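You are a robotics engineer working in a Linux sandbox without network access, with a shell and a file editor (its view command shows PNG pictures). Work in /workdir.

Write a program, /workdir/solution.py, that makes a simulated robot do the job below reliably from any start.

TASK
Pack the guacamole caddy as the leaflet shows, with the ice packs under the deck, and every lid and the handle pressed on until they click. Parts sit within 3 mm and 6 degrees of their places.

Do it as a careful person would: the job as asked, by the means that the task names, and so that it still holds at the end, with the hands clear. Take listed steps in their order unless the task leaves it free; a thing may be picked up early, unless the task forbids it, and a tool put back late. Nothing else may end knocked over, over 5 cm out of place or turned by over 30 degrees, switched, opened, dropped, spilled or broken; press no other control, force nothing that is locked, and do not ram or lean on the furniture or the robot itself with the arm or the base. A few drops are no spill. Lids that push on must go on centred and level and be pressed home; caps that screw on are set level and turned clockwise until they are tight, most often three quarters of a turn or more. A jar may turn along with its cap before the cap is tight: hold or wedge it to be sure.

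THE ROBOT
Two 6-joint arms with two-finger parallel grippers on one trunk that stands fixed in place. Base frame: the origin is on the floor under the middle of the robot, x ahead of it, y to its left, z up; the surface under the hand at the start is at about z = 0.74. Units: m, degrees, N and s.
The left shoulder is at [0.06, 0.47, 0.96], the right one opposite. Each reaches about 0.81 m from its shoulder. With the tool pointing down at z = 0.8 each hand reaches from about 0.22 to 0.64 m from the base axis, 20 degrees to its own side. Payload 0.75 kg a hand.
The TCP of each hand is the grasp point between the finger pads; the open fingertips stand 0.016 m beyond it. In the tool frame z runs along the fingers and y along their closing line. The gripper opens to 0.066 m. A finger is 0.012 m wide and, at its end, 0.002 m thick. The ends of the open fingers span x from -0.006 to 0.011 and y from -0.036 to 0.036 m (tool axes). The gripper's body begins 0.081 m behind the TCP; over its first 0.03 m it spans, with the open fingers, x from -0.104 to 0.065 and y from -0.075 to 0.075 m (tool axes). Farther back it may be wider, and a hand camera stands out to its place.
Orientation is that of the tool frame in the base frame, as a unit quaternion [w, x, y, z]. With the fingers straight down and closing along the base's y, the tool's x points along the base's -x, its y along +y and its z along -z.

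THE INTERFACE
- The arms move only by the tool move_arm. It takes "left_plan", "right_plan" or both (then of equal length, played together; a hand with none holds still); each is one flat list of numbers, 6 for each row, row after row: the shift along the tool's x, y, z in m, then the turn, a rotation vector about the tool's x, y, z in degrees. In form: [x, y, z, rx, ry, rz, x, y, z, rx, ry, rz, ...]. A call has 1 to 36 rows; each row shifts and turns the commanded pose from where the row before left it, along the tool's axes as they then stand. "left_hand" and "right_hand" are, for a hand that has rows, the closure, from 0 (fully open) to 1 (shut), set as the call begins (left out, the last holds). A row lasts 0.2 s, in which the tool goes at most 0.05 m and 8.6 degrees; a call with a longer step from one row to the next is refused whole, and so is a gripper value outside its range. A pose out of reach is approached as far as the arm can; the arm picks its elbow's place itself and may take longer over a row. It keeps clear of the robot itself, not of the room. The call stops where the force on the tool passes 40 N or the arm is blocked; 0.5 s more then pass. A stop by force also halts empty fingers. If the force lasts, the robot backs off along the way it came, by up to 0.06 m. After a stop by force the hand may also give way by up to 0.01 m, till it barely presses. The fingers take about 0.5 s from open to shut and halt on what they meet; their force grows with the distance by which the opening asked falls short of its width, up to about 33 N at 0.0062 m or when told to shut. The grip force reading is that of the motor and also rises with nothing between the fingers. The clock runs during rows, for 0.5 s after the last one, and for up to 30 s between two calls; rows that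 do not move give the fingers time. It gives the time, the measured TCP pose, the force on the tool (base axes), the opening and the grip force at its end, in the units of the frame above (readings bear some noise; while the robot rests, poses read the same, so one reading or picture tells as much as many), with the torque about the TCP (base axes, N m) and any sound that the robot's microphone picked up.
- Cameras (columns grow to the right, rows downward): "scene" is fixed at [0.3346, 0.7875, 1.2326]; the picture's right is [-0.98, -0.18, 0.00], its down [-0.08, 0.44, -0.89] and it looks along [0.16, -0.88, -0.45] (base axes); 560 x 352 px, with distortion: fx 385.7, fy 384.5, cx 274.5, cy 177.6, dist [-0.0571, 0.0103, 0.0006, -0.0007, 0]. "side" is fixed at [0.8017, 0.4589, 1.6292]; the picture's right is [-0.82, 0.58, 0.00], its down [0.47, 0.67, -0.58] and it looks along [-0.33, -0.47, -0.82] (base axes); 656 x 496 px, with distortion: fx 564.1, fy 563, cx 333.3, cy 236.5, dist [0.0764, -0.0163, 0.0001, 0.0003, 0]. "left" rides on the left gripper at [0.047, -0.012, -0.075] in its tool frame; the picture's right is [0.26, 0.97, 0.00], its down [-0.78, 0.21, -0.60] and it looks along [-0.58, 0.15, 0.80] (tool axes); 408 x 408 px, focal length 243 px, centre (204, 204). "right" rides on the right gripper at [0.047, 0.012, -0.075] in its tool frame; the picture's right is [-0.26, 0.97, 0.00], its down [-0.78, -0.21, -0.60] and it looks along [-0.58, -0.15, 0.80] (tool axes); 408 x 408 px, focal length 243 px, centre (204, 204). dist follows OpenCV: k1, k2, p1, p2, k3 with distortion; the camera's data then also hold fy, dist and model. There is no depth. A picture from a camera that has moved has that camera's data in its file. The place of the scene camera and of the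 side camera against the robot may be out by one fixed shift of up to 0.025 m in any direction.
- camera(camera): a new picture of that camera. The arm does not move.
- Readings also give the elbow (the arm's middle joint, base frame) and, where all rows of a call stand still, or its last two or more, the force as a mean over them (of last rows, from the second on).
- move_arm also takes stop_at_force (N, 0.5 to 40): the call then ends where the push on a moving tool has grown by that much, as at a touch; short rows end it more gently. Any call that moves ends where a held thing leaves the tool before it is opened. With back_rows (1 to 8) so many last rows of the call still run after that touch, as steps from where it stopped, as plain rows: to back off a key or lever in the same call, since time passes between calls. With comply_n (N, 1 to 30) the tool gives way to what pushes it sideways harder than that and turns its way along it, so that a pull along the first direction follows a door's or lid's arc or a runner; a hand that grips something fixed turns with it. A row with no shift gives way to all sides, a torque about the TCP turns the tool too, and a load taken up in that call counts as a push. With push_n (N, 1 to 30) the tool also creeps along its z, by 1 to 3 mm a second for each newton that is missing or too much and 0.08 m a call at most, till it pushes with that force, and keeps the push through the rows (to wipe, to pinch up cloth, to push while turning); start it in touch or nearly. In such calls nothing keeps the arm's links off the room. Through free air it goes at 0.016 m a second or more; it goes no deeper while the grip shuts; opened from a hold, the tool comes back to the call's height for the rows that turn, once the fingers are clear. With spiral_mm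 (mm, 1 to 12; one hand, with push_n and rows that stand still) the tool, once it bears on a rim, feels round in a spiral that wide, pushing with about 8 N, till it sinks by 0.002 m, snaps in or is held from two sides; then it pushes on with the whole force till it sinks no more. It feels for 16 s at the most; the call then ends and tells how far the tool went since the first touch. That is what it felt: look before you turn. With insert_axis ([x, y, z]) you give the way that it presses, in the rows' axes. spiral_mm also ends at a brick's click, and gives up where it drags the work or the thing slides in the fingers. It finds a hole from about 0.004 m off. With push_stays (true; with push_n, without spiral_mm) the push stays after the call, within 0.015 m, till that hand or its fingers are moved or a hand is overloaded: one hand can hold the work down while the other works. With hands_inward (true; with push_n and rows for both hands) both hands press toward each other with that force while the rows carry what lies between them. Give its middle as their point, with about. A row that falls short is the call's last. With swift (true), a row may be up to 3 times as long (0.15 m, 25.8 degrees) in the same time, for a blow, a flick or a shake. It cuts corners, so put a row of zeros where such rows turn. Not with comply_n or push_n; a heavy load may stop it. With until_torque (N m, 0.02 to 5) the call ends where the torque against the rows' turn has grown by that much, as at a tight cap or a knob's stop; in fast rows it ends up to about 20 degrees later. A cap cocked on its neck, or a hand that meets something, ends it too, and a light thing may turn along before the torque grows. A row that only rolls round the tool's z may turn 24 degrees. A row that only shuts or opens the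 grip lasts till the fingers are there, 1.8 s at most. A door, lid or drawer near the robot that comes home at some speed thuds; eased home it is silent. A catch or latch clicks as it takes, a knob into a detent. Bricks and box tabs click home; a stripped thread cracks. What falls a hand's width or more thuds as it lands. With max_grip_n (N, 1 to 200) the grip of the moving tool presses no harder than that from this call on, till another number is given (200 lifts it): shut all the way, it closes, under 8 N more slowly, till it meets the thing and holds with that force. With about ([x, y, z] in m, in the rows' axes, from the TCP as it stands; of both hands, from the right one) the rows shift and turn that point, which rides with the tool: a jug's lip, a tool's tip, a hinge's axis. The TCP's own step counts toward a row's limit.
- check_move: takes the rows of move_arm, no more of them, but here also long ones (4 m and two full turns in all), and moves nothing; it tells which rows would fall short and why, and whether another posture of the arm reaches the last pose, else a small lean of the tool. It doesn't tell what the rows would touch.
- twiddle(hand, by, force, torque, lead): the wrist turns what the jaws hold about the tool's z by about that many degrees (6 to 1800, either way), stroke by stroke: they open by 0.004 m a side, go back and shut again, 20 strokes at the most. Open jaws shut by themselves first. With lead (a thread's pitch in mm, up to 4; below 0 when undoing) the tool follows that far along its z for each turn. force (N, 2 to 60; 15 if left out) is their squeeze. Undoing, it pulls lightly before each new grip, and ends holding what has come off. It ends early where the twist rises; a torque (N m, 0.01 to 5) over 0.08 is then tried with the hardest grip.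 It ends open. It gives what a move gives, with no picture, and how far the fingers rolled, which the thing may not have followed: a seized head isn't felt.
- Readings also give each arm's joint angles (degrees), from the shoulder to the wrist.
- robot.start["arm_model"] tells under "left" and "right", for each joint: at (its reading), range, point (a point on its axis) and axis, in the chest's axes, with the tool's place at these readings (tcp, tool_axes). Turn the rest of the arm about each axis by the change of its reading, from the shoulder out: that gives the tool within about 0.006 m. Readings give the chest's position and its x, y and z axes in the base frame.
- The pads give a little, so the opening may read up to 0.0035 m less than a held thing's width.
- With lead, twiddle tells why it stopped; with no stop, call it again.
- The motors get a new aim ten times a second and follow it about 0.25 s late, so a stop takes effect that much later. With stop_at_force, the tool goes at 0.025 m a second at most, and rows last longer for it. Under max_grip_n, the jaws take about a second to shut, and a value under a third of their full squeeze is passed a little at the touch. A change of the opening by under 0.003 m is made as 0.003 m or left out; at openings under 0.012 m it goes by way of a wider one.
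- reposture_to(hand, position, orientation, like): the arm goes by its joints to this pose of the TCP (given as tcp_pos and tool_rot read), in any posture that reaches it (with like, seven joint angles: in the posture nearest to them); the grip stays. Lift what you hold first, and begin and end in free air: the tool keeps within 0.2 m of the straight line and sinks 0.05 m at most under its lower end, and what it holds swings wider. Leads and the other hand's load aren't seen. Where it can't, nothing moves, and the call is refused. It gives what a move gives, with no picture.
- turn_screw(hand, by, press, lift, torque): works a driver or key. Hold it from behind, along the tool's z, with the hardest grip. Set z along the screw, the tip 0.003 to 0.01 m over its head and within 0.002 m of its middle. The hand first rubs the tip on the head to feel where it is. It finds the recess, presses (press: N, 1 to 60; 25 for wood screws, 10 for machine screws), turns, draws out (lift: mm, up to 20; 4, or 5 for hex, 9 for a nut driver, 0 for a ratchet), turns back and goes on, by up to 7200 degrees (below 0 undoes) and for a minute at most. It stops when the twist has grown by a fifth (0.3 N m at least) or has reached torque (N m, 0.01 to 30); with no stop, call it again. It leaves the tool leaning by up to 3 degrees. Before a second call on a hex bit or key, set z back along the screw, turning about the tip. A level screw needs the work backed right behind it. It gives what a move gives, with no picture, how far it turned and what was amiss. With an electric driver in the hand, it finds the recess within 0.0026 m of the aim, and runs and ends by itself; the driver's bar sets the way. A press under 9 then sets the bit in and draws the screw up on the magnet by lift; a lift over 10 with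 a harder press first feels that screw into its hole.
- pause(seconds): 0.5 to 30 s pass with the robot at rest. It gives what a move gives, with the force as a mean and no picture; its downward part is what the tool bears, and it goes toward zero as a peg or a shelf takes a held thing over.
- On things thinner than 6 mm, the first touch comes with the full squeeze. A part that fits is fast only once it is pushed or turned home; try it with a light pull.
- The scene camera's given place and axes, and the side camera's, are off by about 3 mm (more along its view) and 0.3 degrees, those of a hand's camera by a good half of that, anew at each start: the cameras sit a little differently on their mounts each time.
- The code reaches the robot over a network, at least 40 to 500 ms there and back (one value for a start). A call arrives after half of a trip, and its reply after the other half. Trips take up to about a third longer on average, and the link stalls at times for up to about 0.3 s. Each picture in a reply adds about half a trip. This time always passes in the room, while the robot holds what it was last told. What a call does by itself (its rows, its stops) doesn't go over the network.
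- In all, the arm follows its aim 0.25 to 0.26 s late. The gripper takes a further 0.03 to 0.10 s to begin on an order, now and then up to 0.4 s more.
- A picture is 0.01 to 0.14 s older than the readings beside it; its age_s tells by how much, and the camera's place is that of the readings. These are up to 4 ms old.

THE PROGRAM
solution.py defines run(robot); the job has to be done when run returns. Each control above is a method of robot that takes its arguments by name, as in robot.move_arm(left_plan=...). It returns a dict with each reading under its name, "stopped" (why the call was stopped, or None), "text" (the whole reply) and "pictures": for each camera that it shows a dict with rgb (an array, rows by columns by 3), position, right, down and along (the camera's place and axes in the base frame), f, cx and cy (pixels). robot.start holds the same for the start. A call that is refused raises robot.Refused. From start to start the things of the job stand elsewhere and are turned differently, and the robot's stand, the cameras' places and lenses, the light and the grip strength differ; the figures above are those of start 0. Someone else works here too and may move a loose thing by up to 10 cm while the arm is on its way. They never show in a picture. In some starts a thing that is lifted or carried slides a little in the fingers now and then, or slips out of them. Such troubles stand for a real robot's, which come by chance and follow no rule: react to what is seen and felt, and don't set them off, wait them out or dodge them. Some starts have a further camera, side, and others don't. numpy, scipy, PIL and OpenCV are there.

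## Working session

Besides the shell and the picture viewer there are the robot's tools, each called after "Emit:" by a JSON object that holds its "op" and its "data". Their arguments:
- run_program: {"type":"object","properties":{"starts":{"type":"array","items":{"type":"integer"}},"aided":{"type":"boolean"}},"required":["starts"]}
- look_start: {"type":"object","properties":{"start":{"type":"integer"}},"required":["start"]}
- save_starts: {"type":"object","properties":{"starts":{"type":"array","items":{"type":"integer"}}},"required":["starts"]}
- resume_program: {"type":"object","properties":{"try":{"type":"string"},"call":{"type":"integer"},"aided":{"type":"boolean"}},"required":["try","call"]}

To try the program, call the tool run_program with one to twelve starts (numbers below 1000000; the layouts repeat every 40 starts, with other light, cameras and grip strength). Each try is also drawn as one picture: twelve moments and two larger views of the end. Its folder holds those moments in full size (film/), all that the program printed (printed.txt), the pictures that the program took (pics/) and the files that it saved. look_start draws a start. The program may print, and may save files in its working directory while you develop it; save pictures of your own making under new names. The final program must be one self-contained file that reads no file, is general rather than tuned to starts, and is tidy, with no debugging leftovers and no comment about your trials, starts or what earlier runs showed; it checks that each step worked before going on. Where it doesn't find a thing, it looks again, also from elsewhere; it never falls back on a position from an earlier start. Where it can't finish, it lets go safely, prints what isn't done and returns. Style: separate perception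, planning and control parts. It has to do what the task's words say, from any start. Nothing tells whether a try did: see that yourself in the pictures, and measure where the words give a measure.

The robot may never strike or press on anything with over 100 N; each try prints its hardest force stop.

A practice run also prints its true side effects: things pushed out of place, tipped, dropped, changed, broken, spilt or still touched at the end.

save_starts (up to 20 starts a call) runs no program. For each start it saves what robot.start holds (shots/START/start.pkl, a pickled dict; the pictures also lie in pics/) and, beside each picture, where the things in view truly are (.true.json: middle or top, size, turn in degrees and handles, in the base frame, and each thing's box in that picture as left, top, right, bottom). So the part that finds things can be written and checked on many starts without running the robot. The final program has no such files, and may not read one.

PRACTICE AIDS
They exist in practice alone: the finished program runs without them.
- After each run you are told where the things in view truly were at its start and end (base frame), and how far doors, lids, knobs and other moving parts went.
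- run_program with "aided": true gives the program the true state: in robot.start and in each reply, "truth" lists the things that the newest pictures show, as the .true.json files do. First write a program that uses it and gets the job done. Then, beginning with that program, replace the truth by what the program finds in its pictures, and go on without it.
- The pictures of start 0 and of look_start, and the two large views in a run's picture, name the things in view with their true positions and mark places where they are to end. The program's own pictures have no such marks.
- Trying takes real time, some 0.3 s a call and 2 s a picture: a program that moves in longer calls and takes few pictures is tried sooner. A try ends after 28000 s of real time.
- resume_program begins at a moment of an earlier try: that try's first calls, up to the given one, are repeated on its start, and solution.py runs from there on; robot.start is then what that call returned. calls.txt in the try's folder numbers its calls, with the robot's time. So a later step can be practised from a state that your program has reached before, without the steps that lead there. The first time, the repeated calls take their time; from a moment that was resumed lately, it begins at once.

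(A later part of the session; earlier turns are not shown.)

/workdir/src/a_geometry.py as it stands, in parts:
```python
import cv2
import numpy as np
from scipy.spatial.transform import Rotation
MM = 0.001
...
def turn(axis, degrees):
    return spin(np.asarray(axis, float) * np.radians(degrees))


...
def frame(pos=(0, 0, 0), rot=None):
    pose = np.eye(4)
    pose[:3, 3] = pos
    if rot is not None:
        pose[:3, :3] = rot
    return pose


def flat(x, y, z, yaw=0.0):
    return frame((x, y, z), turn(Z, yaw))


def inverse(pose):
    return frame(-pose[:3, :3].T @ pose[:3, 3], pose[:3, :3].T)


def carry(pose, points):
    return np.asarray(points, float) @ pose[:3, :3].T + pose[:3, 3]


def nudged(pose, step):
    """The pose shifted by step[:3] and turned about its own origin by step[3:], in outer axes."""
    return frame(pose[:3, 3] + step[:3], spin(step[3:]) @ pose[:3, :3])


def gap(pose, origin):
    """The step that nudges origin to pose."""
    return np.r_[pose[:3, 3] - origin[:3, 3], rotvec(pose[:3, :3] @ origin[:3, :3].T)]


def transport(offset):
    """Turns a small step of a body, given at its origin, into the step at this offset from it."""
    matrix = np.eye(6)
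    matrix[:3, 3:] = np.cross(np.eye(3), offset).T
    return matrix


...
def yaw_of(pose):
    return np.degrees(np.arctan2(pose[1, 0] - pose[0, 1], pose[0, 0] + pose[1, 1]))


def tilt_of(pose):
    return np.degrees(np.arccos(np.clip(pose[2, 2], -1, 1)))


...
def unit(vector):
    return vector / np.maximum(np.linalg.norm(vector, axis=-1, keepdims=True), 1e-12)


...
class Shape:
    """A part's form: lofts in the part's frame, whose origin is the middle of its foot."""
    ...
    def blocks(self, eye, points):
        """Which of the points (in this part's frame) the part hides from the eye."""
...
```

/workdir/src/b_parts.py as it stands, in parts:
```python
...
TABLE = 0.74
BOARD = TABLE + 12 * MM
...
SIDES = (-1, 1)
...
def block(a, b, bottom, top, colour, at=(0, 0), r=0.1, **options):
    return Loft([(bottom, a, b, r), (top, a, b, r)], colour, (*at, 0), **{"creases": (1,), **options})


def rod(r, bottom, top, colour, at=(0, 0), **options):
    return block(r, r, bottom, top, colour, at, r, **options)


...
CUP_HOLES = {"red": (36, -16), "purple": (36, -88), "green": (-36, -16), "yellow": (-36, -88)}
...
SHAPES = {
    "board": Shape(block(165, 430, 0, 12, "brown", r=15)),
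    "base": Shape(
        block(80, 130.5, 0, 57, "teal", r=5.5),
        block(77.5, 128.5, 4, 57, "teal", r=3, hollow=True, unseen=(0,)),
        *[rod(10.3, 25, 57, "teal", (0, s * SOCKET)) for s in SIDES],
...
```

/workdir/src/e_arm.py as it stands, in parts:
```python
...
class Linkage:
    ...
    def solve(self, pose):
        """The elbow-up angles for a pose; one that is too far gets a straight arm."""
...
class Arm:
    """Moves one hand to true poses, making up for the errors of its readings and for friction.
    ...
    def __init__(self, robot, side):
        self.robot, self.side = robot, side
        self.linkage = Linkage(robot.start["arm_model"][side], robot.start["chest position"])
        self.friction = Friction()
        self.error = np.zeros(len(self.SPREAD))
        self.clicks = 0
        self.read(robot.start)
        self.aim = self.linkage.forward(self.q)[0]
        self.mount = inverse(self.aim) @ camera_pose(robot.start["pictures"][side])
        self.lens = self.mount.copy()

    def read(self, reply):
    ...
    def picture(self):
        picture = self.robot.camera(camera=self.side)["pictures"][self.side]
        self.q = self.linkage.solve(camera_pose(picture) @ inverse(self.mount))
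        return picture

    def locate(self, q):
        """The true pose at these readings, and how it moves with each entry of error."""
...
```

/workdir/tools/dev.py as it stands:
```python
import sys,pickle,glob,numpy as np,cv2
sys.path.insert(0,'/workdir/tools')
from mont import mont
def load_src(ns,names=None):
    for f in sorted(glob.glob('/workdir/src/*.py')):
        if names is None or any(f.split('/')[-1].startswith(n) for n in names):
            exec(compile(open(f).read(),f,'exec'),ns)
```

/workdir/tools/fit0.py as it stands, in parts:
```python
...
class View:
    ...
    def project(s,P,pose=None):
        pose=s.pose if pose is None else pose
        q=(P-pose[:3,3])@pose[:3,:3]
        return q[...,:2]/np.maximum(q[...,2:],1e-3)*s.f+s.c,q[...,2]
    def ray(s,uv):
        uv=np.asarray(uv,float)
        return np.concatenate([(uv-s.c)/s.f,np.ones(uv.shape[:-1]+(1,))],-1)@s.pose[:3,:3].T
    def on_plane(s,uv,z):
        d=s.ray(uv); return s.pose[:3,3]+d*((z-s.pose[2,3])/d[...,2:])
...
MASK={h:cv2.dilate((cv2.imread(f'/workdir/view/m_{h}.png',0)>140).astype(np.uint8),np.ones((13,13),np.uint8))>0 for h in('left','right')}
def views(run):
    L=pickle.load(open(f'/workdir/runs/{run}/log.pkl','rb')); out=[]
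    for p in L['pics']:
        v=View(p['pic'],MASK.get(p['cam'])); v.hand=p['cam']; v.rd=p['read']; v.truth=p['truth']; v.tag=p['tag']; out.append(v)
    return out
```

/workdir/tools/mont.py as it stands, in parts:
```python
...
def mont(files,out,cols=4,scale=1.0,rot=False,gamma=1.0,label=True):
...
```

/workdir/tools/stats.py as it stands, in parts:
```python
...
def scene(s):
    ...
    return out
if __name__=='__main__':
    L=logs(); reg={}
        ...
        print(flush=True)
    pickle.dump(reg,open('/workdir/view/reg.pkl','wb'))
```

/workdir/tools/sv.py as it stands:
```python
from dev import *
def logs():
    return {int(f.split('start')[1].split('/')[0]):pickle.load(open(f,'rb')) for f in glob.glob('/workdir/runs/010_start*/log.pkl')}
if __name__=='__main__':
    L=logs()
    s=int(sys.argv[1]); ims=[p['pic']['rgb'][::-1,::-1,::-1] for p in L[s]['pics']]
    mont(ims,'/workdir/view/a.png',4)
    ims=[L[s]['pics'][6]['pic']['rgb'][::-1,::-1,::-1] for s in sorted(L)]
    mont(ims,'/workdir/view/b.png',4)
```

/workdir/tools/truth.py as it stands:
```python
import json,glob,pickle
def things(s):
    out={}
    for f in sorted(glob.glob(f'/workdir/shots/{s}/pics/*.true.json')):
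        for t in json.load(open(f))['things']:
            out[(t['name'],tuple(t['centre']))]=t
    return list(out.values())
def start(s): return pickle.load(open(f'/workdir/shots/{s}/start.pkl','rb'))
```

```bash
cd /workdir/tools && cat > stats2.py <<'E'
from stats import *
L=logs(); reg=pickle.load(open('/workdir/view/reg.pkl','rb'))
def poly(v,P): 
    uv,z=v.project(P)
    if z.min()<.02: return None
    return cv2.convexHull(np.round(np.clip(uv,-3000,3000)*4).astype(np.int32))
data={}; rng=np.random.default_rng(0)
for s in sorted(L):
    sc=scene(s)
    for i,p in enumerate(L[s]['pics']):
        v=View(p['pic']); v.pose=reg[s,i][0]; lab=np.zeros((408,408),np.uint8); names=['none']
        def paint(name,P):
            h=poly(v,P)
            if h is None: return
            if name not in names: names.append(name)
            cv2.fillConvexPoly(lab,h,names.index(name),8,2)
        uv=np.stack(np.meshgrid(np.arange(408),np.arange(408)),-1); G=v.on_plane(uv,.74); bd=[q for k,q in sc if k=='board'][0]
        loc=G-bd[:3,3]; up=v.ray(uv)[...,2]>-.1
        names+=['table','brown']; lab[(loc[...,0]>-.36)&(loc[...,0]<-.24)&(abs(loc[...,1])<.45)&~up]=1
        lab[(loc[...,0]>-.07)&(loc[...,0]<.15)&(abs(loc[...,1])<.38)&~up]=2
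        for k,po in sorted([o for o in sc if o[0]!='board'],key=lambda o:-np.linalg.norm(o[1][:3,3]-v.pose[:3,3])):
            for lf in SHAPES[k].lofts:
                if lf.hollow and k!='deck': continue
                paint('none' if lf.hollow else k+('_'+lf.colour if k in('handle','shaker') else ''),carry(po,lf.points))
            if k=='tub' or k in CUP_HOLES:
                P=SHAPES[k].points; paint(k+'_top',carry(po,P[P[:,2]>.049]))
        m=cv2.dilate(MASK[p['side']].astype(np.uint8),np.ones((15,15),np.uint8))>0
        names.append('finger'); lab[m]=0; lab[cv2.erode(MASK[p['side']].astype(np.uint8),np.ones((41,41),np.uint8))>0]=len(names)-1
        img=cv2.GaussianBlur(v.rgb.astype(np.float32),(0,0),1.0)
        for j,n in enumerate(names[1:],1):
            px=img[cv2.erode((lab==j).astype(np.uint8),np.ones((3,3) if 'steel' in n else (5,5),np.uint8))>0]
            if len(px): data.setdefault((n,s,p['side']),[]).append(px[rng.integers(len(px),size=min(len(px),400))])
data={k:np.concatenate(v) for k,v in data.items()}
pickle.dump(data,open('/workdir/view/col.pkl','wb'))
def feat(px):
    l=np.log(px+6); return np.stack([l[...,0]-l[...,1],l[...,2]-l[...,1],l.mean(-1)],-1)
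for k in sorted(data):
    if k[0]=='table': print(k[1:],np.median(feat(data[k]),0).round(2),np.median(feat(data['brown',k[1],k[2]]),0).round(2),np.median(feat(data['base',k[1],k[2]]),0).round(2))
E
python3 stats2.py; cat > stats3.py <<'E'
import pickle,numpy as np,cv2
data=pickle.load(open('/workdir/view/col.pkl','rb'))
def feat(px):
    l=np.log(px+6); return np.stack([l[...,0]-l[...,1],l[...,2]-l[...,1],l.mean(-1)],-1)
im=np.full((900,1600,3),255,np.uint8); names=sorted({k[0] for k in data})
cols=dict(table=(60,160,230),brown=(30,60,110),finger=(0,0,0),deck=(200,0,200),lid=(255,150,255),handle_steel=(150,150,150),shaker_steel=(100,100,100),tub=(0,220,220))
for n in names:
    F=np.concatenate([feat(v)-np.median(feat(data['table',k[1],k[2]]),0)+[.3,-.55,4.75] for k,v in data.items() if k[0]==n]); px=np.concatenate([v for k,v in data.items() if k[0]==n])
    print('%-14s'%n,len(F),*[np.percentile(F[:,j],[4,50,96]).round(2) for j in range(3)])
    c=cols.get(n,tuple(map(int,np.median(px,0)[::-1])))
    for f in F[np.random.randint(len(F),size=1200)]:
        cv2.circle(im,(int(400+f[0]*280),int(250-f[1]*330)),1,c,-1); cv2.circle(im,(int(1350+f[1]*280),int(850-(f[2]-2.6)*280)),1,c,-1)
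cv2.imwrite('/workdir/view/a.png',im)
E
python3 stats3.py
```

```text
(0, 'left') [ 0.22 -0.42  5.06] [ 0.27 -0.36  4.55] [-0.62 -0.14  4.19]
(0, 'right') [ 0.29 -0.52  4.74] [ 0.34 -0.45  4.3 ] [-0.58 -0.14  4.07]
(2, 'left') [ 0.23 -0.49  4.81] [ 0.29 -0.42  4.34] [-0.67 -0.17  4.02]
(2, 'right') [ 0.24 -0.53  4.76] [ 0.3  -0.47  4.21] [-0.65 -0.15  4.1 ]
(3, 'left') [ 0.2  -0.41  4.92] [ 0.24 -0.34  4.37] [-0.72 -0.1   4.18]
(3, 'right') [ 0.21 -0.47  4.99] [ 0.26 -0.41  4.49] [-0.64 -0.1   4.32]
(5, 'left') [ 0.24 -0.47  4.87] [ 0.28 -0.39  4.39] [-0.68 -0.15  4.15]
(5, 'right') [ 0.27 -0.52  4.87] [ 0.33 -0.45  4.34] [-0.59 -0.14  4.12]
(7, 'left') [ 0.24 -0.44  4.98] [ 0.28 -0.36  4.38] [-0.66 -0.12  4.11]
(7, 'right') [ 0.26 -0.5   4.82] [ 0.31 -0.42  4.33] [-0.59 -0.14  4.13]
(9, 'left') [ 0.28 -0.46  4.79] [ 0.34 -0.41  4.32] [-0.61 -0.14  4.01]
(9, 'right') [ 0.29 -0.52  4.68] [ 0.33 -0.45  4.19] [-0.61 -0.14  4.13]
(11, 'left') [ 0.19 -0.39  5.08] [ 0.25 -0.35  4.62] [-0.72 -0.1   4.28]
(11, 'right') [ 0.18 -0.39  5.11] [ 0.24 -0.36  4.56] [-0.72 -0.05  4.42]
(14, 'left') [ 0.23 -0.45  4.93] [ 0.29 -0.38  4.42] [-0.65 -0.13  4.12]
(14, 'right') [ 0.29 -0.51  5.09] [ 0.34 -0.44  4.61] [-0.55 -0.15  4.39]
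(18, 'left') [ 0.21 -0.45  5.18] [ 0.28 -0.4   4.62] [-0.7  -0.16  4.56]
(18, 'right') [ 0.2  -0.52  4.95] [ 0.25 -0.42  4.51] [-0.7  -0.14  4.33]
(21, 'left') [ 0.21 -0.42  5.03] [ 0.26 -0.36  4.54] [-0.67 -0.12  4.11]
(21, 'right') [ 0.24 -0.47  4.86] [ 0.28 -0.38  4.37] [-0.65 -0.08  4.32]
(28, 'left') [ 0.2  -0.42  4.89] [ 0.25 -0.35  4.4 ] [-0.69 -0.11  4.21]
(28, 'right') [ 0.28 -0.51  4.77] [ 0.33 -0.44  4.29] [-0.57 -0.12  4.09]
(33, 'left') [ 0.21 -0.47  4.88] [ 0.26 -0.4   4.36] [-0.71 -0.15  4.17]
(33, 'right') [ 0.27 -0.54  4.83] [ 0.32 -0.47  4.3 ] [-0.61 -0.16  4.15]
base           35456 [-0.88 -0.58 -0.14] [-0.42 -0.22 -0.14] [3.2  4.04 4.51]
brown          46724 [0.28 0.35 0.39] [-0.57 -0.48 -0.35] [3.72 4.25 4.48]
cover          23138 [-0.22 -0.18 -0.09] [-1.34 -1.06 -0.64] [3.71 4.42 4.79]
deck           24162 [0.09 0.13 0.15] [-0.3  -0.27 -0.18] [4.78 5.16 5.33]
finger         48000 [0.13 0.22 0.31] [-0.59 -0.44 -0.28] [2.48 3.14 3.53]
green          15225 [-0.48 -0.35 -0.05] [-1.11 -0.92 -0.83] [3.09 3.61 4.02]
green_top      14223 [-0.44 -0.32 -0.15] [-1.16 -0.94 -0.54] [3.35 3.74 4.23]
handle_steel   14996 [0.08 0.27 0.42] [-0.62 -0.44 -0.2 ] [3.64 4.36 4.94]
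handle_teal    7385 [-0.66 -0.57 -0.27] [-0.29 -0.19 -0.16] [4.05 4.43 4.65]
ice            18584 [-0.43 -0.35 -0.18] [-0.06  0.04  0.11] [4.04 4.76 4.97]
lid            25666 [0.07 0.12 0.17] [-0.34 -0.22 -0.19] [4.54 5.12 5.29]
purple         7206 [0.48 0.55 0.64] [-0.06  0.39  0.49] [3.33 3.87 4.24]
purple_top     7259 [0.22 0.28 0.43] [-0.1  -0.03  0.12] [4.1  4.68 4.96]
red            15535 [0.94 1.11 1.2 ] [-0.76 -0.55 -0.43] [3.03 3.57 4.  ]
red_top        10484 [0.75 1.03 1.28] [-0.62 -0.46 -0.26] [3.64 4.14 4.57]
shaker_orange  13131 [0.44 0.86 0.93] [-1.5  -1.23 -0.5 ] [3.27 3.71 4.07]
shaker_steel   9489 [0.12 0.19 0.36] [-0.49 -0.33 -0.21] [4.2  4.48 4.83]
table          23402 [0.25 0.3  0.37] [-0.69 -0.55 -0.41] [4.22 4.75 4.96]
tub            17097 [0.2  0.25 0.3 ] [-0.69 -0.54 -0.44] [3.85 4.33 4.7 ]
tub_top        19024 [-0.01  0.06  0.17] [-1.37 -0.98 -0.47] [3.71 4.33 4.73]
yellow         7874 [0.32 0.35 0.44] [-1.94 -1.67 -1.38] [3.22 3.89 4.35]
yellow_top     7863 [0.28 0.33 0.38] [-1.65 -1.34 -0.88] [4.05 4.35 4.65]
```

View /workdir/view/a.png

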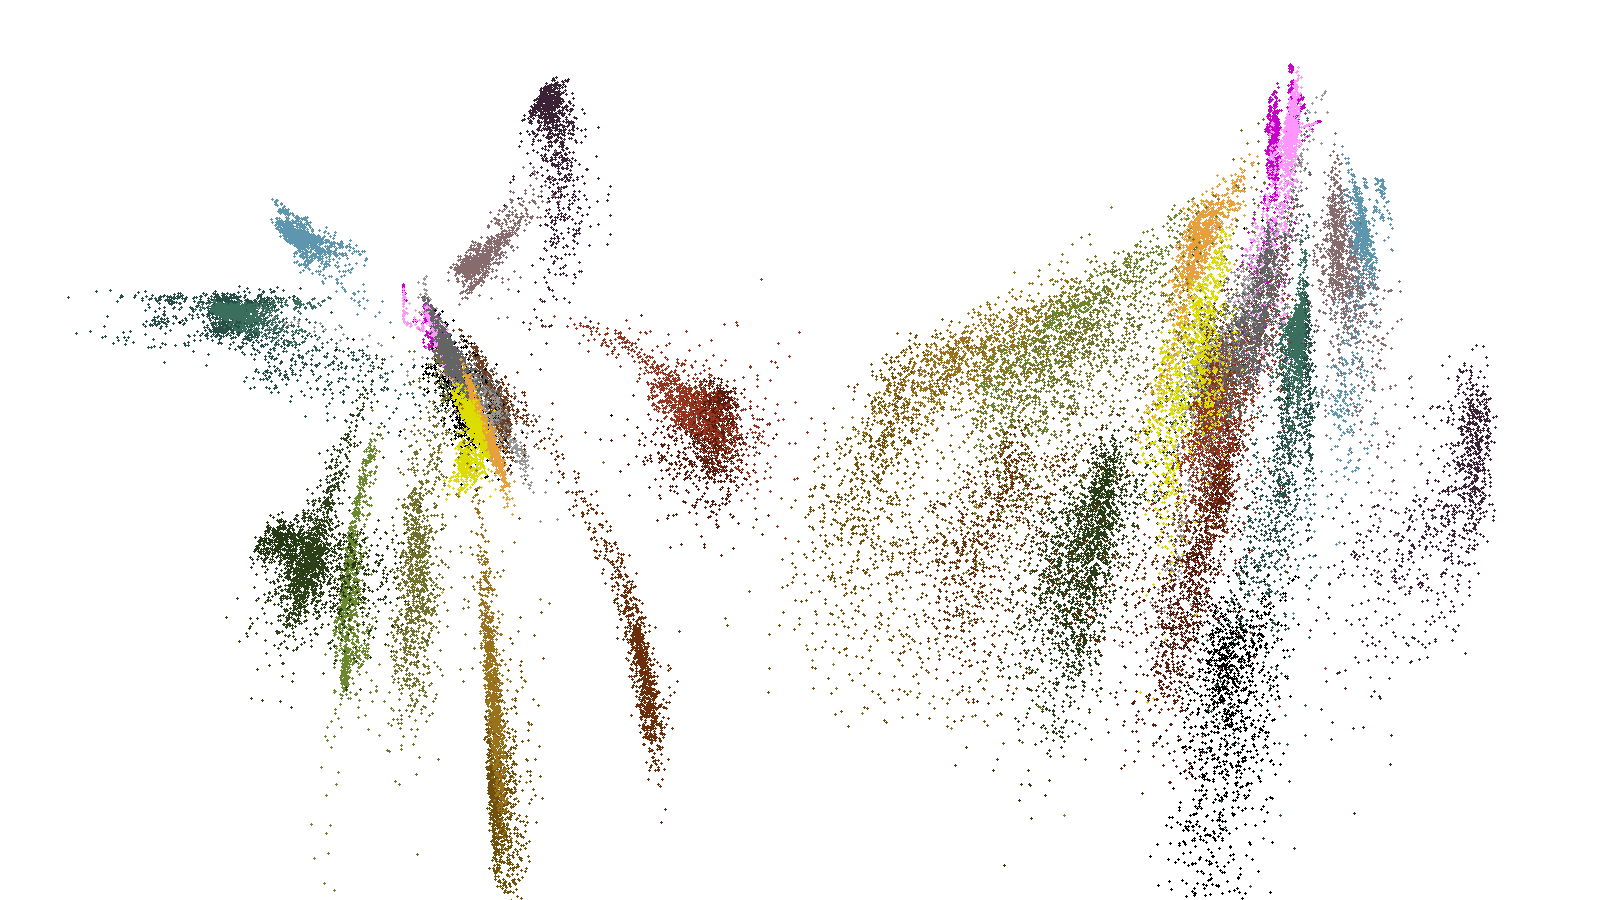

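```bash
cd /workdir && cat >> src/b_parts.py <<'E'

KIT = ["base", "deck", "ice", "ice", "tub", "cover", *CUP_HOLES, "lid", "lid", "lid", "lid", "shaker", "handle"]
# The portion by whose colour a part is found, where that is not the whole of it.
MARKS = {"tub": Shape(block(25, 55, 44, 48, "avocado", r=4)), "shaker": Shape(rod(11.6, 10, 80, "orange")),
         "handle": Shape(SHAPES["handle"].lofts[0])}
# The turn after which a part looks the same; 0 for round ones.
PERIODS = {"deck": 360, "base": 180, "ice": 180, "tub": 180, "cover": 180, "handle": 180}

# Corners of a finger and of its carriage in the tool's frame, with y from the pad outward.
FINGER = np.array([(8, 0, 16), (8, 2, 16), (-3, 0, 16), (-3, 2, 16),
                   (24, 3, -48), (22, 27, -48), (-30, 7, -48), (-30, 29, -48)]) * MM
CARRIAGE = np.array([(x, y, z) for x in (-30, 26) for y in (-14, 30) for z in (-50, -70)]) * MM


def jaw(corners, opening, side):
    return (corners + opening / 2 * Y) * [1, side, 1]
E
cat > src/c_vision.py <<'E'


# ======================================================================
# Perception: one picture
# ======================================================================

# Each colour in shade and in light, as logarithms of red over green, blue over green and brightness.
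PALETTE = {
    "table": ((0.37, -0.69, 4.2), (0.25, -0.43, 5.0)), "brown": ((0.39, -0.57, 3.7), (0.30, -0.38, 4.45)),
    "black": ((0.20, -0.45, 2.3), (0.25, -0.45, 3.3)), "white": ((0.17, -0.35, 4.2), (0.09, -0.20, 5.3)),
    "teal": ((-0.8, -0.28, 3.2), (-0.48, -0.19, 4.5)), "blue": ((-0.25, 0.00, 4.0), (-0.40, 0.06, 5.0)),
    "lime": ((-0.19, -1.35, 3.9), (-0.15, -0.70, 4.8)), "green": ((-0.42, -0.98, 3.1), (-0.29, -0.85, 4.0)),
    "avocado": ((0.06, -1.35, 3.7), (0.06, -0.70, 4.7)), "yellow": ((0.38, -1.9, 3.5), (0.31, -1.10, 4.6)),
    "orange": ((0.90, -1.50, 3.4), (0.75, -1.00, 4.1)), "red": ((1.20, -0.65, 3.1), (0.85, -0.40, 4.5)),
    "purple": ((0.58, 0.45, 3.5), (0.26, -0.04, 4.9)), "cream": ((0.26, -0.66, 3.9), (0.20, -0.45, 4.8))}
TABLE_HUE = np.array([0.29, -0.53, 4.8])
HUE_SCATTER = np.array([0.05, 0.1, 0.3])


def camera_pose(picture):
    u, _, v = np.linalg.svd(np.stack([picture["right"], picture["down"], picture["along"]], 1))
    return frame(picture["position"], u @ v)


def hues(image):
    return np.log(image + 6) @ np.float32([[1, 0, 1 / 3], [-1, -1, 1 / 3], [0, 1, 1 / 3]])


def colour_cast(picture):
    """The camera's tint, from the bare table in the near part of a picture."""
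    near = hues(cv2.blur(picture["rgb"][:130].astype(np.float32), (3, 3))).reshape(-1, 3)
    return np.median(near[near[:, 2] > np.percentile(near[:, 2], 25)], 0) - TABLE_HUE


def classify(hue):
    """A map for each colour of the palette: how likely each pixel has it."""
    scaled = np.float32(hue / HUE_SCATTER).reshape(-1, 3).T.copy()
    odds = []
    for shade, light in np.float32(np.array(list(PALETTE.values())) / HUE_SCATTER):
        offset, span = scaled - shade[:, None], light - shade
        offset -= span[:, None] * np.clip(span @ offset / (span @ span), 0, 1)
        odds.append(1 / np.square(np.square(4 + np.square(offset).sum(0))))
    return dict(zip(PALETTE, (np.array(odds) / sum(odds)).reshape(-1, *hue.shape[:2])))


def sample(image, pixels, border=cv2.BORDER_CONSTANT):
    grid = np.float32(pixels).reshape(-1, pixels.shape[-2], 2)
    return cv2.remap(image, grid, None, cv2.INTER_LINEAR, borderMode=border).reshape(pixels.shape[:-1] + image.shape[2:])


def grown(mask, pixels):
    return cv2.dilate(np.uint8(mask), cv2.getStructuringElement(cv2.MORPH_ELLIPSE, (2 * pixels + 1,) * 2)) > 0


class View:
    """A picture from a hand's camera, with the means to find known shapes in it."""

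    def __init__(self, arm, picture, cast):
        self.arm, self.q, self.opening = arm, arm.q, arm.width
        self.focal, self.centre = picture["f"], np.array([picture["cx"], picture["cy"]]) - 0.5
        self.image = cv2.GaussianBlur(picture["rgb"].astype(np.float32), (0, 0), 0.7)
        self.chance = classify(hues(cv2.GaussianBlur(self.image, (0, 0), 0.7)) - cast)
        self.pose = self.free = None
        self.refresh()

    def refresh(self):
        self.pose = self.arm.locate(self.q)[0] @ self.arm.lens
        self.free = np.float32(~grown(self.fingers(self.arm.lens, FINGER, CARRIAGE), 5))
        self.free[:2] = self.free[-2:] = self.free[:, :2] = self.free[:, -2:] = 0

    def project(self, points, camera=None):
        local = carry(inverse(self.pose if camera is None else camera), points)
        return local[..., :2] / np.maximum(local[..., 2:], 3 * MM) * self.focal + self.centre

    def ground(self, pixel, height):
        ray = self.pose[:3, :3] @ np.r_[(pixel - self.centre) / self.focal, 1]
        return self.pose[:3, 3] + ray * (height - self.pose[2, 3]) / min(ray[2], -1e-3)

    def stencil(self, bodies, camera=None):
        """The pixels within the hull of any of these sets of points."""
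        mask = np.zeros(self.image.shape[:2], np.uint8)
        for points in bodies:
            corners = np.int32(np.round(np.clip(self.project(points, camera), -4000, 4000) * 8))
            cv2.fillConvexPoly(mask, cv2.convexHull(corners), 1, shift=3)
        return mask > 0

    def fingers(self, lens, *bodies):
        return self.stencil([jaw(body, self.opening, side) for body in bodies for side in SIDES], lens)

    def silhouette(self, shape, pose):
        return self.stencil([carry(pose, loft.points) for loft in shape.lofts if not loft.hollow])

    def match(self, mark, pose, reach, swing, hidden):
        """Slides a shape by up to reach and turns it by up to swing degrees, to where its colour lies.

        Gives the pose, the share of it that is in sight, and by how much the colour stands out there."""
        known = self.free * ~hidden
        evidence = (2 * self.chance[mark.lofts[0].colour] - 1) * known
        size = (mark.high - mark.low).max()
        while True:
            middle = carry(pose, (mark.low + mark.high) / 2)
            ticks = np.linspace(-0.9, 0.9, 36) * size
            eye = self.pose[:3, 3]
            across = unit(np.cross(Z, middle - eye))
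            plane = middle + ticks[:, None, None] * across + ticks[:, None] * np.cross(across, Z)
            below = plane + unit(plane - eye) * size
            inside = mark.blocks(carry(inverse(pose), eye), carry(inverse(pose), below.reshape(-1, 3))).reshape(36, 36)
            ring = grown(inside, 2) & ~inside
            if inside.sum() < 4:
                return pose, 0, 0
            points = np.r_[plane[inside], plane[ring]]
            weights = np.r_[np.full(inside.sum(), 1 / inside.sum()), np.full(ring.sum(), -0.5 / ring.sum())]
            shifts = np.linspace(-reach, reach, 9)
            shifts = (shifts[:, None, None] * X + shifts[:, None] * Y).reshape(-1, 1, 3)
            yaws = np.linspace(-swing, swing, 1 + 2 * int(np.ceil(max(swing / 15, min(swing, 3)))))
            trials = np.array([(points - pose[:3, 3]) @ turn(Z, yaw).T + pose[:3, 3] + shifts for yaw in yaws])
            pixels = self.project(trials)
            scores = sample(evidence, pixels) @ weights - 0.02 * np.linalg.norm(shifts[:, 0], axis=1) / size
            best = np.unravel_index(scores.argmax(), scores.shape)
            pose = nudged(pose, np.r_[shifts[best[1], 0], np.radians(yaws[best[0]]) * Z])
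            reach, swing = reach / 3, min(swing / 2, 12)
            if reach < 1.5 * MM:
                break
        seen, found = (sample(image, pixels[best]) for image in (known, evidence))
        inner, outer = (found[pick].sum() / max(seen[pick].sum(), 1) for pick in (weights > 0, weights < 0))
        return pose, seen[weights > 0].mean(), min(inner, -outer)

    def outline(self, shape, pose, blockers):
        """Points about four pixels apart on the edges that should show: place, pixel, outward normal, colour."""
        start, end, left, right, crease = shape.lines
        eye = carry(inverse(pose), self.pose[:3, 3])
        front_left, front_right = (((eye - start) * normal).sum(1) > 0 for normal in (left, right))
        rim = front_left != front_right
        lines = np.flatnonzero(rim | crease & front_left & front_right)
        lengths = np.linalg.norm(unit(start[lines] - eye) - unit(end[lines] - eye), axis=1) * self.focal * 1.15
        total = np.cumsum(lengths)
        marks = np.arange(2, total[-1], 4)
        on = np.searchsorted(total, marks)
        lines, back = lines[on], (total[on] - marks) / lengths[on]
        points = carry(pose, end[lines] + (start - end)[lines] * back[:, None])
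        pixels = self.project(points)
        shown = sample(self.free, pixels) > 0.99
        for other, place in [(shape, pose), *blockers]:
            into = inverse(place)
            shown[shown] = ~other.blocks(carry(into, self.pose[:3, 3]), carry(into, points[shown]))
        points, pixels, lines = points[shown], pixels[shown], lines[shown]
        along, outward = (self.project(points + 1e-4 * unit(way[lines]) @ pose[:3, :3].T) - pixels
                          for way in (end - start, left + right))
        normals = unit(along[:, ::-1] * [1, -1])
        normals *= np.where((normals * outward).sum(1) < 0, -1, 1)[:, None]
        return points, pixels, normals, np.where(rim[lines], shape.colours[lines], "")

    def edges(self, pixels, normals, colours, reach):
        """The four best edges across each point of an outline: their offsets and scores."""
        steps = np.arange(-reach - 2.5, reach + 2.6, 0.5)
        line = pixels[:, None] + normals[:, None] * steps[:, None]
        aside = normals[:, None, ::-1] * [1.2, -1.2]
        profile = sum(sample(self.image, line + k * aside, cv2.BORDER_REPLICATE) for k in (-1, 0, 1)) / 3
        slope, level = (profile[:, 6:-2] - profile[:, 2:-6]) / 2, (profile[:, 6:-2] + profile[:, 2:-6]) / 2
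        shading = (slope * unit(level)).sum(-1)
        strength = np.hypot(shading, 2.5 * np.linalg.norm(slope - shading[..., None] * unit(level), axis=-1))
        before, peak, after = strength[:, :-2], strength[:, 1:-1], strength[:, 2:]
        offsets = steps[5:-5] + np.clip(0.25 * (before - after) / np.minimum(before - 2 * peak + after, -1e-6), -.5, .5)
        contrast = peak / (np.linalg.norm(level[:, 1:-1], axis=-1) + 30)
        scores = contrast ** 2 / (contrast ** 2 + 0.03 ** 2) * ((peak >= before) & (peak > after))
        scores *= sample(self.free, line[:, 5:-5])
        for colour in set(colours) & set(PALETTE):
            chance = sample(self.chance[colour], line[colours == colour])
            inner, outer = chance[:, 1:-9], chance[:, 9:-1]
            scores[colours == colour] *= (0.2 + 0.8 * inner) * (1 - 0.6 * outer)
        best = np.argsort(-scores, 1)[:, :4]
        return np.take_along_axis(offsets, best, 1), np.take_along_axis(scores, best, 1)

    def leverage(self, points, pixels, normals, origin):
        """By how many pixels points of an outline move along their normals for a step of their part."""
        depth = (points - self.pose[:3, 3]) @ self.pose[:3, 2]
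        local = np.c_[normals * self.focal, -((pixels - self.centre) * normals).sum(1)] / depth[:, None]
        pull = local @ self.pose[:3, :3].T
        return np.c_[pull, np.cross(points - origin, pull)]

    def fit(self, shape, expected, cov, start, blockers):
        """Draws a shape from start onto the picture's edges, held back by its expected pose. None if out of sight."""
        step, reach = gap(start, expected), None
        while reach != 2.5:
            pose = nudged(expected, step)
            points, pixels, normals, colours = self.outline(shape, pose, blockers)
            if len(points) < 12:
                return None
            lever = self.leverage(points, pixels, normals, pose[:3, 3])
            doubt = np.sqrt(((lever @ cov) * lever).sum(1).mean())
            reach = round(float(np.clip(3 * doubt, 3, 10))) if reach is None else max(reach * 0.6 // 1, 2.5)
            offsets, scores = self.edges(pixels, normals, colours, reach)
            rim, swell, first = np.float32(colours != ""), 0, step
            for width in np.geomspace(reach / 2, max(reach / 5, 0.7), 5):
                miss = offsets - (lever @ (step - first))[:, None]
                shares = scores * np.exp(-0.5 * ((miss - swell * rim[:, None]) / width) ** 2)
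                shares /= shares.sum(1, keepdims=True) + 0.05
                trust = min(1 / 5, 40 / len(points)) / width ** 2
                rows = np.c_[lever, rim] * trust ** 0.5
                info, pull = (rows.T * shares.sum(1)) @ rows, rows.T @ (shares * miss).sum(1) * trust ** 0.5
                # Blur lets a whole outline look a little wider or narrower: that is solved for and set aside.
                link, firmness, widening = info[:6, 6], info[6, 6] + 1 / 0.4 ** 2, pull[6]
                info, pull = info[:6, :6] - np.outer(link, link) / firmness, pull[:6] - link * widening / firmness
                change = cov @ np.linalg.solve(np.eye(6) + info @ cov, pull + info @ step) - step
                step, swell, pull = step + change, (widening - link @ change) / firmness, pull - info @ change
        return Fit(nudged(expected, step), info, pull, len(points), shares.sum(1).mean(), step @ np.linalg.solve(cov, step))


def fit_lens(views):
    """Where the camera really sits on its hand: shifts it till the open fingers lie on what stays dark."""
    view = views[0]
    dark = np.clip((4.1 - np.max([hues(v.image)[..., 2] - v.arm.cast[2] for v in views], 0)) / 0.3, -1, 1)
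    dark *= grown(view.stencil([jaw(FINGER[:4], view.opening, side) for side in SIDES], view.arm.mount), 70)
    lens = view.arm.mount
    for size in (2, 2, 1, 0.5, 0.25):
        trials = [frame(np.multiply(shift, size * MM)) @ lens for shift in product((-1, 0, 1), repeat=3)]
        lens = max(trials, key=lambda trial: dark[view.fingers(trial, FINGER)].sum())
    return lens


def find_board(views):
    """The pose of the board: the rectangle of its size that holds the most brown and the least bare table."""
    cell, (half_x, half_y, _) = 4 * MM, SHAPES["board"].high
    grid = np.stack(np.meshgrid(np.arange(0.1, 1.15, cell), np.arange(-1, 1, cell), BOARD, indexing="ij"), -1)[:, :, 0]
    votes = seen = 0
    for view in views:
        pixels = view.project(grid)
        votes = votes + sample((view.chance["brown"] - view.chance["table"]) * view.free, pixels)
        seen = seen + sample(view.free, pixels)
    votes = np.float32(votes / (seen + 0.5))
    results = []
    for yaw in range(-10, 11):
        local = (grid[:131, :251] - grid[65, 125]) @ turn(Z, yaw)
        scores = cv2.matchTemplate(votes, np.float32((np.abs(local[..., :2]) < (half_x, half_y)).all(-1)), cv2.TM_CCORR)
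        _, score, _, (column, row) = cv2.minMaxLoc(scores)
        results.append((score, *grid[row + 65, column + 125, :2], TABLE, yaw))
    return flat(*max(results)[1:])
E
cat > src/d_scene.py <<'E'


# ======================================================================
# Perception: what is known of the whole scene
# ======================================================================


def spread(shift, lift, tilt, yaw):
    """Standard deviations of a step, from millimetres and degrees."""
    return np.r_[shift * MM, shift * MM, lift * MM, np.radians([tilt, tilt, yaw])]


class Part:
    """A part of the kit. Its pose is kept against its parent: the room (None), a hand or the caddy's base."""

    def __init__(self, kind):
        self.kind, self.shape, self.period = kind, SHAPES[kind], PERIODS.get(kind, 0)
        self.mark = MARKS.get(kind, self.shape)
        self.parent = self.local = self.seen_in = None

    @property
    def found(self):
        return self.local is not None

    def world(self):
        return self.local if self.parent is None else self.parent.world() @ self.local


class Scene:
    """One Kalman filter over the errors of both arms' readings and the poses of all parts."""

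    def __init__(self, arms):
        self.arms, self.parts, self.board = arms, [Part(kind) for kind in KIT], None
        ends = np.cumsum([0] + [len(Arm.SPREAD)] * len(arms) + [6] * len(self.parts))
        self.slots = {body: np.arange(a, b) for body, a, b in zip(arms + self.parts, ends, ends[1:])}
        self.cov = np.diag(np.r_[np.tile(Arm.SPREAD, len(arms)), np.zeros(6 * len(self.parts))] ** 2)
        self.postures = {arm: arm.q for arm in arms}

    def of_kind(self, kind):
        return [part for part in self.parts if part.kind == kind]

    def bodies(self, *without):
        return [(part.shape, part.world()) for part in self.parts if part.found and part not in without]

    def locate(self, body, q=None):
        """The pose of a hand, a part or the room, and how it moves with each entry of the state."""
        motion = np.zeros((6, len(self.cov)))
        if body is None:
            return np.eye(4), motion
        if body in self.arms:
            pose, motion[:, self.slots[body]] = body.locate(body.q if q is None else q)
            return pose, motion
        above, motion = self.locate(body.parent)
        pose = above @ body.local
        motion = transport(pose[:3, 3] - above[:3, 3]) @ motion
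        motion[:, self.slots[body]] += np.kron(np.eye(2), above[:3, :3])
        return pose, motion

    def relate(self, part, body, q=None):
        """The poses of a part and of a body, and how the part moves against the body."""
        (pose, motion), (other, others) = self.locate(part), self.locate(body, q)
        return pose, other, motion - transport(pose[:3, 3] - other[:3, 3]) @ others

    def correct(self, part, body, local, info, pull=0, q=None):
        """Takes in a measurement of a part's pose against a body; info is its inverse covariance."""
        total = np.zeros(len(self.cov))
        for _ in range(2):
            pose, other, motion = self.relate(part, body, q)
            gain = self.cov @ motion.T @ np.linalg.inv(np.eye(6) + info @ motion @ self.cov @ motion.T)
            step = gain @ (pull + info @ (gap(other @ local, pose) + motion @ total)) - total
            total += step
            for arm in self.arms:
                arm.error += step[self.slots[arm]]
            for each in self.parts:
                if each.found:
                    each.local = nudged(each.local, step[self.slots[each]])
        self.cov -= gain @ info @ motion @ self.cov
        self.cov = (self.cov + self.cov.T) / 2

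    def shake(self, body, deviations):
        """Allows that a part has moved against its parent, or a hand against its readings (base axes)."""
        axes = np.eye(3) if body in self.arms else self.locate(body.parent)[0][:3, :3].T
        noise, slots = np.kron(np.eye(2), axes) * deviations, self.slots[body][-6:]
        self.cov[np.ix_(slots, slots)] += noise @ noise.T

    def age(self, arm, q):
        """Lets what was learnt at the last posture fade with the way that the arm has come."""
        keep = np.exp(-np.abs(q - self.postures[arm]).max() / 40 - 0.02)
        slots, self.postures[arm] = self.slots[arm][-6:], q
        arm.error[-6:] *= keep
        self.cov[slots] *= keep
        self.cov[:, slots] *= keep
        self.shake(arm, Arm.SPREAD[-6:] * np.sqrt(1 - keep ** 2))

    def attach(self, part, parent):
        for arm in self.arms:
            self.age(arm, arm.q)
        pose, above, motion = self.relate(part, parent)
        change = np.eye(len(self.cov))
        change[self.slots[part]] = np.kron(np.eye(2), above[:3, :3].T) @ motion
        self.cov = change @ self.cov @ change.T
        part.parent, part.local = parent, inverse(above) @ pose

    def assume(self, part, pose, deviations):
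        """Starts anew on a part: it stands in the room at this pose, or nowhere known."""
        part.parent, part.local = None, pose
        self.cov[self.slots[part]] = self.cov[:, self.slots[part]] = 0
        self.shake(part, deviations)

    def resting(self, part, x, y, yaw):
        """How a part lies at this place, on the board, on the table or across the edge, and how sure that is."""
        pose, level, unsure = flat(x, y, BOARD, yaw), spread(15, 0.3, 0.2, 15), spread(15, 5, 9, 15)
        if part.kind == "deck":
            return flat(x, y, BOARD + 4 * MM, yaw), spread(15, 8, 1, 15)
        if self.board is None:
            return pose, level
        local = carry(inverse(self.board), pose[:3, 3])[:2]
        beyond = np.abs(local) - SHAPES["board"].high[:2]
        edge = beyond.argmax()
        outward, over = self.board[:3, edge] * np.sign(local[edge]), beyond[edge]
        radius = (part.shape.points[part.shape.points[:, 2] < MM] @ pose[:3, :3].T @ outward).max()
        if over < 0:
            return pose, level if over < -10 * MM else unsure
        if over > radius:
            return flat(x, y, TABLE, yaw), level if over > radius + 10 * MM else unsure
        slope = np.arcsin(min((BOARD - TABLE) / (over + radius), 0.5))
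        return nudged(pose, np.r_[-over * np.tan(slope) * Z, np.cross(Z, outward) * slope]), unsure

    def hidden(self, view, part, pose):
        """The pixels that tell nothing of a part there, as others stand before it or have its colour."""
        eye, mask = view.pose[:3, 3], np.zeros(view.free.shape, bool)
        for other in self.parts:
            if other.found and other is not part:
                nearer = np.linalg.norm(other.world()[:3, 3] - eye) < np.linalg.norm(pose[:3, 3] - eye)
                if nearer or other.parent is part or other.mark.lofts[0].colour == part.mark.lofts[0].colour:
                    mask |= view.silhouette(other.shape, other.world())
        return mask

    def track(self, view, part, start=None):
        """Fits a part to a picture and learns from it. True if it is there, None if the picture can't tell."""
        pose, hand, motion = self.relate(part, view.arm, view.q)
        view.pose, cov = hand @ view.arm.lens, motion @ self.cov @ motion.T + 1e-12 * np.eye(6)
        if sample(view.free, view.project(carry(pose, part.shape.points))).mean() < 0.08:
            return None
        if start is None:
            start, doubt = pose, np.sqrt(cov[0, 0] + cov[1, 1])
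            if doubt * view.focal > 4 * np.linalg.norm(pose[:3, 3] - view.pose[:3, 3]) and part.parent is None:
                swing = 2.5 * np.degrees(np.sqrt(cov[5, 5])) * (part.period > 0)
                start, share, contrast = view.match(part.mark, pose, 2.5 * doubt, swing, self.hidden(view, part, pose))
                if share < 0.4 or contrast < 0.1:
                    return None if share < 0.4 else False
        fit = view.fit(part.shape, pose, cov, start, self.bodies(part))
        if fit is None:
            return None
        if fit.support < 0.55 or fit.surprise > 30:
            return None if fit.count < 40 else False
        self.correct(part, view.arm, inverse(hand) @ fit.pose, fit.info, fit.pull, view.q)
        view.pose, part.seen_in = view.arm.locate(view.q)[0] @ view.arm.lens, view
        return True

    def candidates(self, view, part):
        """Poses at which a part might lie, from patches of its colour that no other part accounts for."""
        colour, middle = part.mark.lofts[0].colour, (part.mark.low + part.mark.high) / 2
        patches = (view.chance[colour] * view.free > 0.5)
        for other in self.parts:
            if other.found and other is not part and other.mark.lofts[0].colour == colour:
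                patches &= ~grown(view.silhouette(other.shape, other.world()), 3)
        _, _, stats, centres = cv2.connectedComponentsWithStats(np.uint8(grown(~grown(~patches, 1), 2)))
        width, length = np.sort(part.mark.high - part.mark.low)[1:]
        results = []
        for index in np.argsort(-stats[1:, 4])[:6] + 1:
            place = view.ground(centres[index], BOARD + middle[2])
            area = width * length * (view.focal / np.linalg.norm(place - view.pose[:3, 3])) ** 2
            if stats[index, 4] < 0.15 * area or not self.within(place):
                continue
            pose = self.resting(part, *place[:2], 0)[0]
            hidden = self.hidden(view, part, pose)
            pose = view.match(part.mark, flat(*pose[:3, 3]), 0.4 * length, part.period / 2, hidden)[0]
            pose = self.resting(part, *pose[:2, 3], yaw_of(pose))[0]
            pose, share, contrast = view.match(part.mark, pose, 0.1 * length, 10 * (part.period > 0), hidden)
            if share > 0.55 and contrast > 0.2 and self.within(pose[:3, 3]):
                results.append((share * contrast, pose))
        return [pose for _, pose in sorted(results, key=lambda result: -result[0])]

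    def within(self, place):
        """Whether a place lies on the work area: the board, and the table before and beside it."""
        if self.board is None:
            return 0.15 < place[0] < 0.85 and abs(place[1]) < 0.8
        local = carry(inverse(self.board), place)
        return place[0] > 0.15 and local[0] < SHAPES["board"].high[0] and abs(local[1]) < SHAPES["board"].high[1] + 0.15

    def search(self, view, part):
        """Looks for a part all over a picture. What was known of it stays if it is not found."""
        before = part.parent, part.local, self.cov.copy()
        for pose in self.candidates(view, part):
            self.assume(part, *self.resting(part, *pose[:2, 3], yaw_of(pose)))
            if self.track(view, part, pose):
                return True
            part.parent, part.local, self.cov = before[0], before[1], before[2].copy()
        return False

    def study(self, view, parts):
        """Updates the scene from a picture: fits the parts that are known, and seeks the rest."""
        for arm in self.arms:
            self.age(arm, view.q if arm is view.arm else arm.q)
        view.refresh()
        amiss = [part for part in parts if not part.found or self.track(view, part) is False]
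        for part in amiss:
            if part.parent is None:
                self.search(view, part)

    def look(self, arm):
        view = View(arm, arm.picture(), arm.cast)
        self.study(view, self.parts)
        return view

    def open_with(self, views):
        """Works through the first pictures: the cameras' seats, the big parts, the board, and then all parts."""
        for arm in self.arms:
            arm.lens = fit_lens([view for view in views if view.arm is arm])
        for view in views:
            self.study(view, self.parts[:2])
        for view in views:
            view.refresh()
        self.board = find_board(views)
        for view in views:
            self.study(view, self.parts)
E
python3 - <<'E'
import re
p='/workdir/src/a_geometry.py'; s=open(p).read()
s=s.replace('import cv2\nimport numpy','from collections import namedtuple\nfrom itertools import product\n\nimport cv2\nimport numpy',1); open(p,'w').write(s)
p='/workdir/src/c_vision.py'; s=open(p).read()
s=s.replace('HUE_SCATTER = np.array([0.05, 0.1, 0.3])\n','HUE_SCATTER = np.array([0.05, 0.1, 0.3])\n\nFit = namedtuple("Fit", "pose info pull count support surprise")\n',1)
s=s.replace('def __init__(self, arm, picture, cast):','def __init__(self, arm, picture):').replace('0.7)) - cast)','0.7)) - arm.cast)')
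open(p,'w').write(s)
p='/workdir/src/d_scene.py'; s=open(p).read()
s=s.replace('View(arm, arm.picture(), arm.cast)','View(arm, arm.picture())'); open(p,'w').write(s)
p='/workdir/src/e_arm.py'; s=open(p).read()
s=s.replace('''        self.lens = self.mount.copy()
''','''        self.lens, self.cast = self.mount, None
''').replace('''        self.q = self.linkage.solve(camera_pose(picture) @ inverse(self.mount))
''','''        self.q = self.linkage.solve(camera_pose(picture) @ inverse(self.mount))
        if self.cast is None:
            self.cast = colour_cast(picture)
''')
open(p,'w').write(s)
p='/workdir/src/c_vision.py'; s=open(p).read()
s=s.replace('''    grid = np.float32(pixels).reshape(-1, pixels.shape[-2], 2)
''','''    if pixels.size == 0:
        return np.zeros(pixels.shape[:-1] + image.shape[2:])
    grid = np.float32(pixels).reshape(-1, pixels.shape[-2], 2)
''');open(p,'w').write(s)
E
cat > tools/dbg.py <<'E'
from dev import *
import time
load_src(globals(),['a_','b_','c_','d_','e_'])
np.set_printoptions(linewidth=200,suppress=True,precision=2)
KIND={'ice':'ice','deck':'deck','guacamole':'tub','cup lid':'lid','cover':'cover','shaker':'shaker','handle':'handle','caddy':'base','red':'red','purple':'purple','cilantro':'green','yellow':'yellow','board':'board'}
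def kind_of(t): return next((v for n,v in KIND.items() if n in t['name']),None)
def overlay(view,bodies,scale=2,gamma=.8,crop=None):
    im=(255*(np.clip(view.image[...,::-1],0,255)/255.)**gamma).astype(np.uint8)
    e=(view.free>0)&grown(view.free==0,1); im[e]=(0,0,255)
    x0,y0,x1,y1=crop or (0,0,408,408)
    im=cv2.resize(im[y0:y1,x0:x1],None,fx=scale,fy=scale,interpolation=cv2.INTER_CUBIC)
    for k,(sh,po) in enumerate(bodies):
        P,uv,n,c=view.outline(sh,po,bodies[:k]+bodies[k+1:])
        for (u,v),ci in zip(uv,c):
            cv2.circle(im,(int(((u-x0+.5)*scale-.5)*16),int(((v-y0+.5)*scale-.5)*16)),12,(255,0,255) if ci else (0,255,255),-1,cv2.LINE_AA,4)
    return np.ascontiguousarray(im[::-1,::-1])
class Fake:
    def __init__(s,start): s.start=start
E
cat > tools/t_survey.py <<'E'
from dbg import *
import truth as T
def run(s,show=False,verbose=False):
    L=pickle.load(open(f'/workdir/runs/010_start{s}/log.pkl','rb'))
    A={k:Arm(Fake(L['start']),k) for k in('left','right')}; sc=Scene(list(A.values())); V=[]
    t0=time.time()
    for p in L['pics']:
        a=A[p['side']]; a.q=a.linkage.solve(camera_pose(p['pic'])@inverse(a.mount)); a.width=p['width']
        if a.cast is None: a.cast=colour_cast(p['pic'])
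        V.append(View(a,p['pic']))
    if verbose:
        f0=View.fit
        def fit(self,shape,*k):
            r=f0(self,shape,*k); print(' ',V.index(self),[n for n,x in SHAPES.items() if x is shape][0],r and '%d %.2f %.0f'%r[3:],end=';'); return r
        View.fit=fit
    sc.open_with(V); dt=time.time()-t0
    ts=T.things(s); dk=[t for t in ts if 'deck' in t['name']][0]['centre']
    ts=[t for t in ts if kind_of(t) not in(None,'base','board')]+[dict(name='caddy',centre=[dk[0]-.03,dk[1]-.295,.7805],tilt=0,yaw=-90)]
    P=[];Q=[];N=[]
    for p in sc.parts:
        if not p.found: continue
        c=carry(p.world(),Z*p.shape.high[2]/2); t=min((t for t in ts if kind_of(t)==p.kind),key=lambda t:np.linalg.norm(c-t['centre'])); P.append(c);Q.append(t['centre']);N.append((p,t))
    P,Q=np.array(P),np.array(Q); d=P-Q; m=np.median(d,0); ok=np.linalg.norm(d-m,axis=1)<.02
    cp,cq=P[ok].mean(0),Q[ok].mean(0); a_,b_=P[ok]-cp,Q[ok]-cq; th=np.degrees(np.arctan2((b_[:,0]*a_[:,1]-b_[:,1]*a_[:,0]).sum(),(a_[:,:2]*b_[:,:2]).sum()))
    e=(P-cp-(Q-cq)@turn(Z,th).T)*1000; e[:,2]=d[:,2]*1000
    bad=[f'{p.kind}{x.round(1)}t{tilt_of(p.world()):.0f}/{t["tilt"]}' for (p,t),x in zip(N,e) if np.abs(x).max()>2 or abs(tilt_of(p.world())-t['tilt'])>4]
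    be=(sc.board[:2,3]-cp[:2]-((np.array([dk[0]-.06,dk[1]-.295,0])-cq)@turn(Z,th).T)[:2])*1000
    print(f'{s}: {dt:.0f}s off{((cp-cq)*1000)[:2].round(0)} {th:.1f} med {np.median(np.abs(e),0)} board{be.round(0)} {yaw_of(sc.board):.0f} lens',*[((a.lens-a.mount)[:3,3]*1000).round(1) for a in A.values()],'MISSING',[p.kind for p in sc.parts if not p.found],*bad,flush=True)
    if show:
        for v in V: v.refresh()
        mont([overlay(v,sc.bodies()+[(SHAPES['board'],sc.board)],1) for v in V],'/workdir/view/a.png',4)
    return sc,V
if __name__=='__main__':
    S=list(map(int,sys.argv[1:])) or [0,2,3,5,7,9,11,14,18,21,28,33]
    for s in S: run(s,len(S)==1,len(S)==1)
E
cd tools && python3 t_survey.py 0
```

```text
  1 deck 294 0.85 1;  2 deck 350 0.84 2;  3 deck 95 0.82 0;  6 base 341 0.86 0;  7 base 161 0.88 1;  9 base 293 0.85 6;  0 deck 267 0.89 1;  0 ice 51 0.92 1;  0 cover 35 0.89 0;  1 base 209 0.84 1;  1 deck 289 0.85 1;  1 ice 60 0.95 1;  1 ice 36 0.94 0;  2 base 20 0.74 2;  2 deck 351 0.83 3;  2 ice None;  2 ice 52 0.95 1;  3 deck 95 0.82 0;  3 ice 28 0.91 1;  3 ice 44 0.94 1;  4 cover 47 0.91 0;  4 red 25 0.87 0;  4 green 41 0.83 0;  4 yellow 29 0.91 0;  4 lid 47 0.81 0;  4 lid 50 0.93 0;  4 lid 54 0.92 0;  4 shaker 27 0.86 0;  4 handle 98 0.87 0;  5 base 99 0.81 1;  5 red 45 0.85 0;  5 green 61 0.85 0;  5 yellow 50 0.89 0;  5 lid 67 0.89 0;  5 shaker 31 0.80 4;  5 handle 145 0.86 2;  5 lid 65 0.88 0;  6 base 341 0.86 1;  6 deck 39 0.94 1;  6 cover 58 0.91 1;  6 red 49 0.89 1;  6 green 49 0.86 0;  6 yellow None;  6 lid 46 0.83 0;  6 lid 62 0.82 1;  7 base 162 0.88 0;  7 ice 23 0.71 0;  7 cover 68 0.91 2;  7 red 40 0.85 0;  7 green 18 0.85 0;  7 yellow 34 0.85 0;  7 lid 46 0.89 0;  7 lid 52 0.92 1;  7 lid 44 0.75 0;  7 purple 32 0.87 0;  8 cover 45 0.83 3;  8 red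 58 0.90 0;  8 purple 26 0.90 0;  8 green 60 0.82 1;  8 yellow 47 0.90 0;  8 lid 76 0.84 0;  8 lid 93 0.82 1;  8 lid 81 0.92 1;  8 lid 80 0.83 0;  8 shaker 25 0.50 1;  8 handle 46 0.79 0;  9 base 290 0.86 1;  9 cover 127 0.90 1;  9 red None;  9 tub 180 0.85 1;0: 4s off[6. 2.] 0.1 med [1.03 0.55 0.07] board[-8. -2.] 1 lens [-0.8  0.3  1.8] [2.  2.7 3.8] MISSING [] purple[ 2.3 -0.1 -0. ]t0/0 shaker[-10.4   2.3  -0. ]t0/0
```

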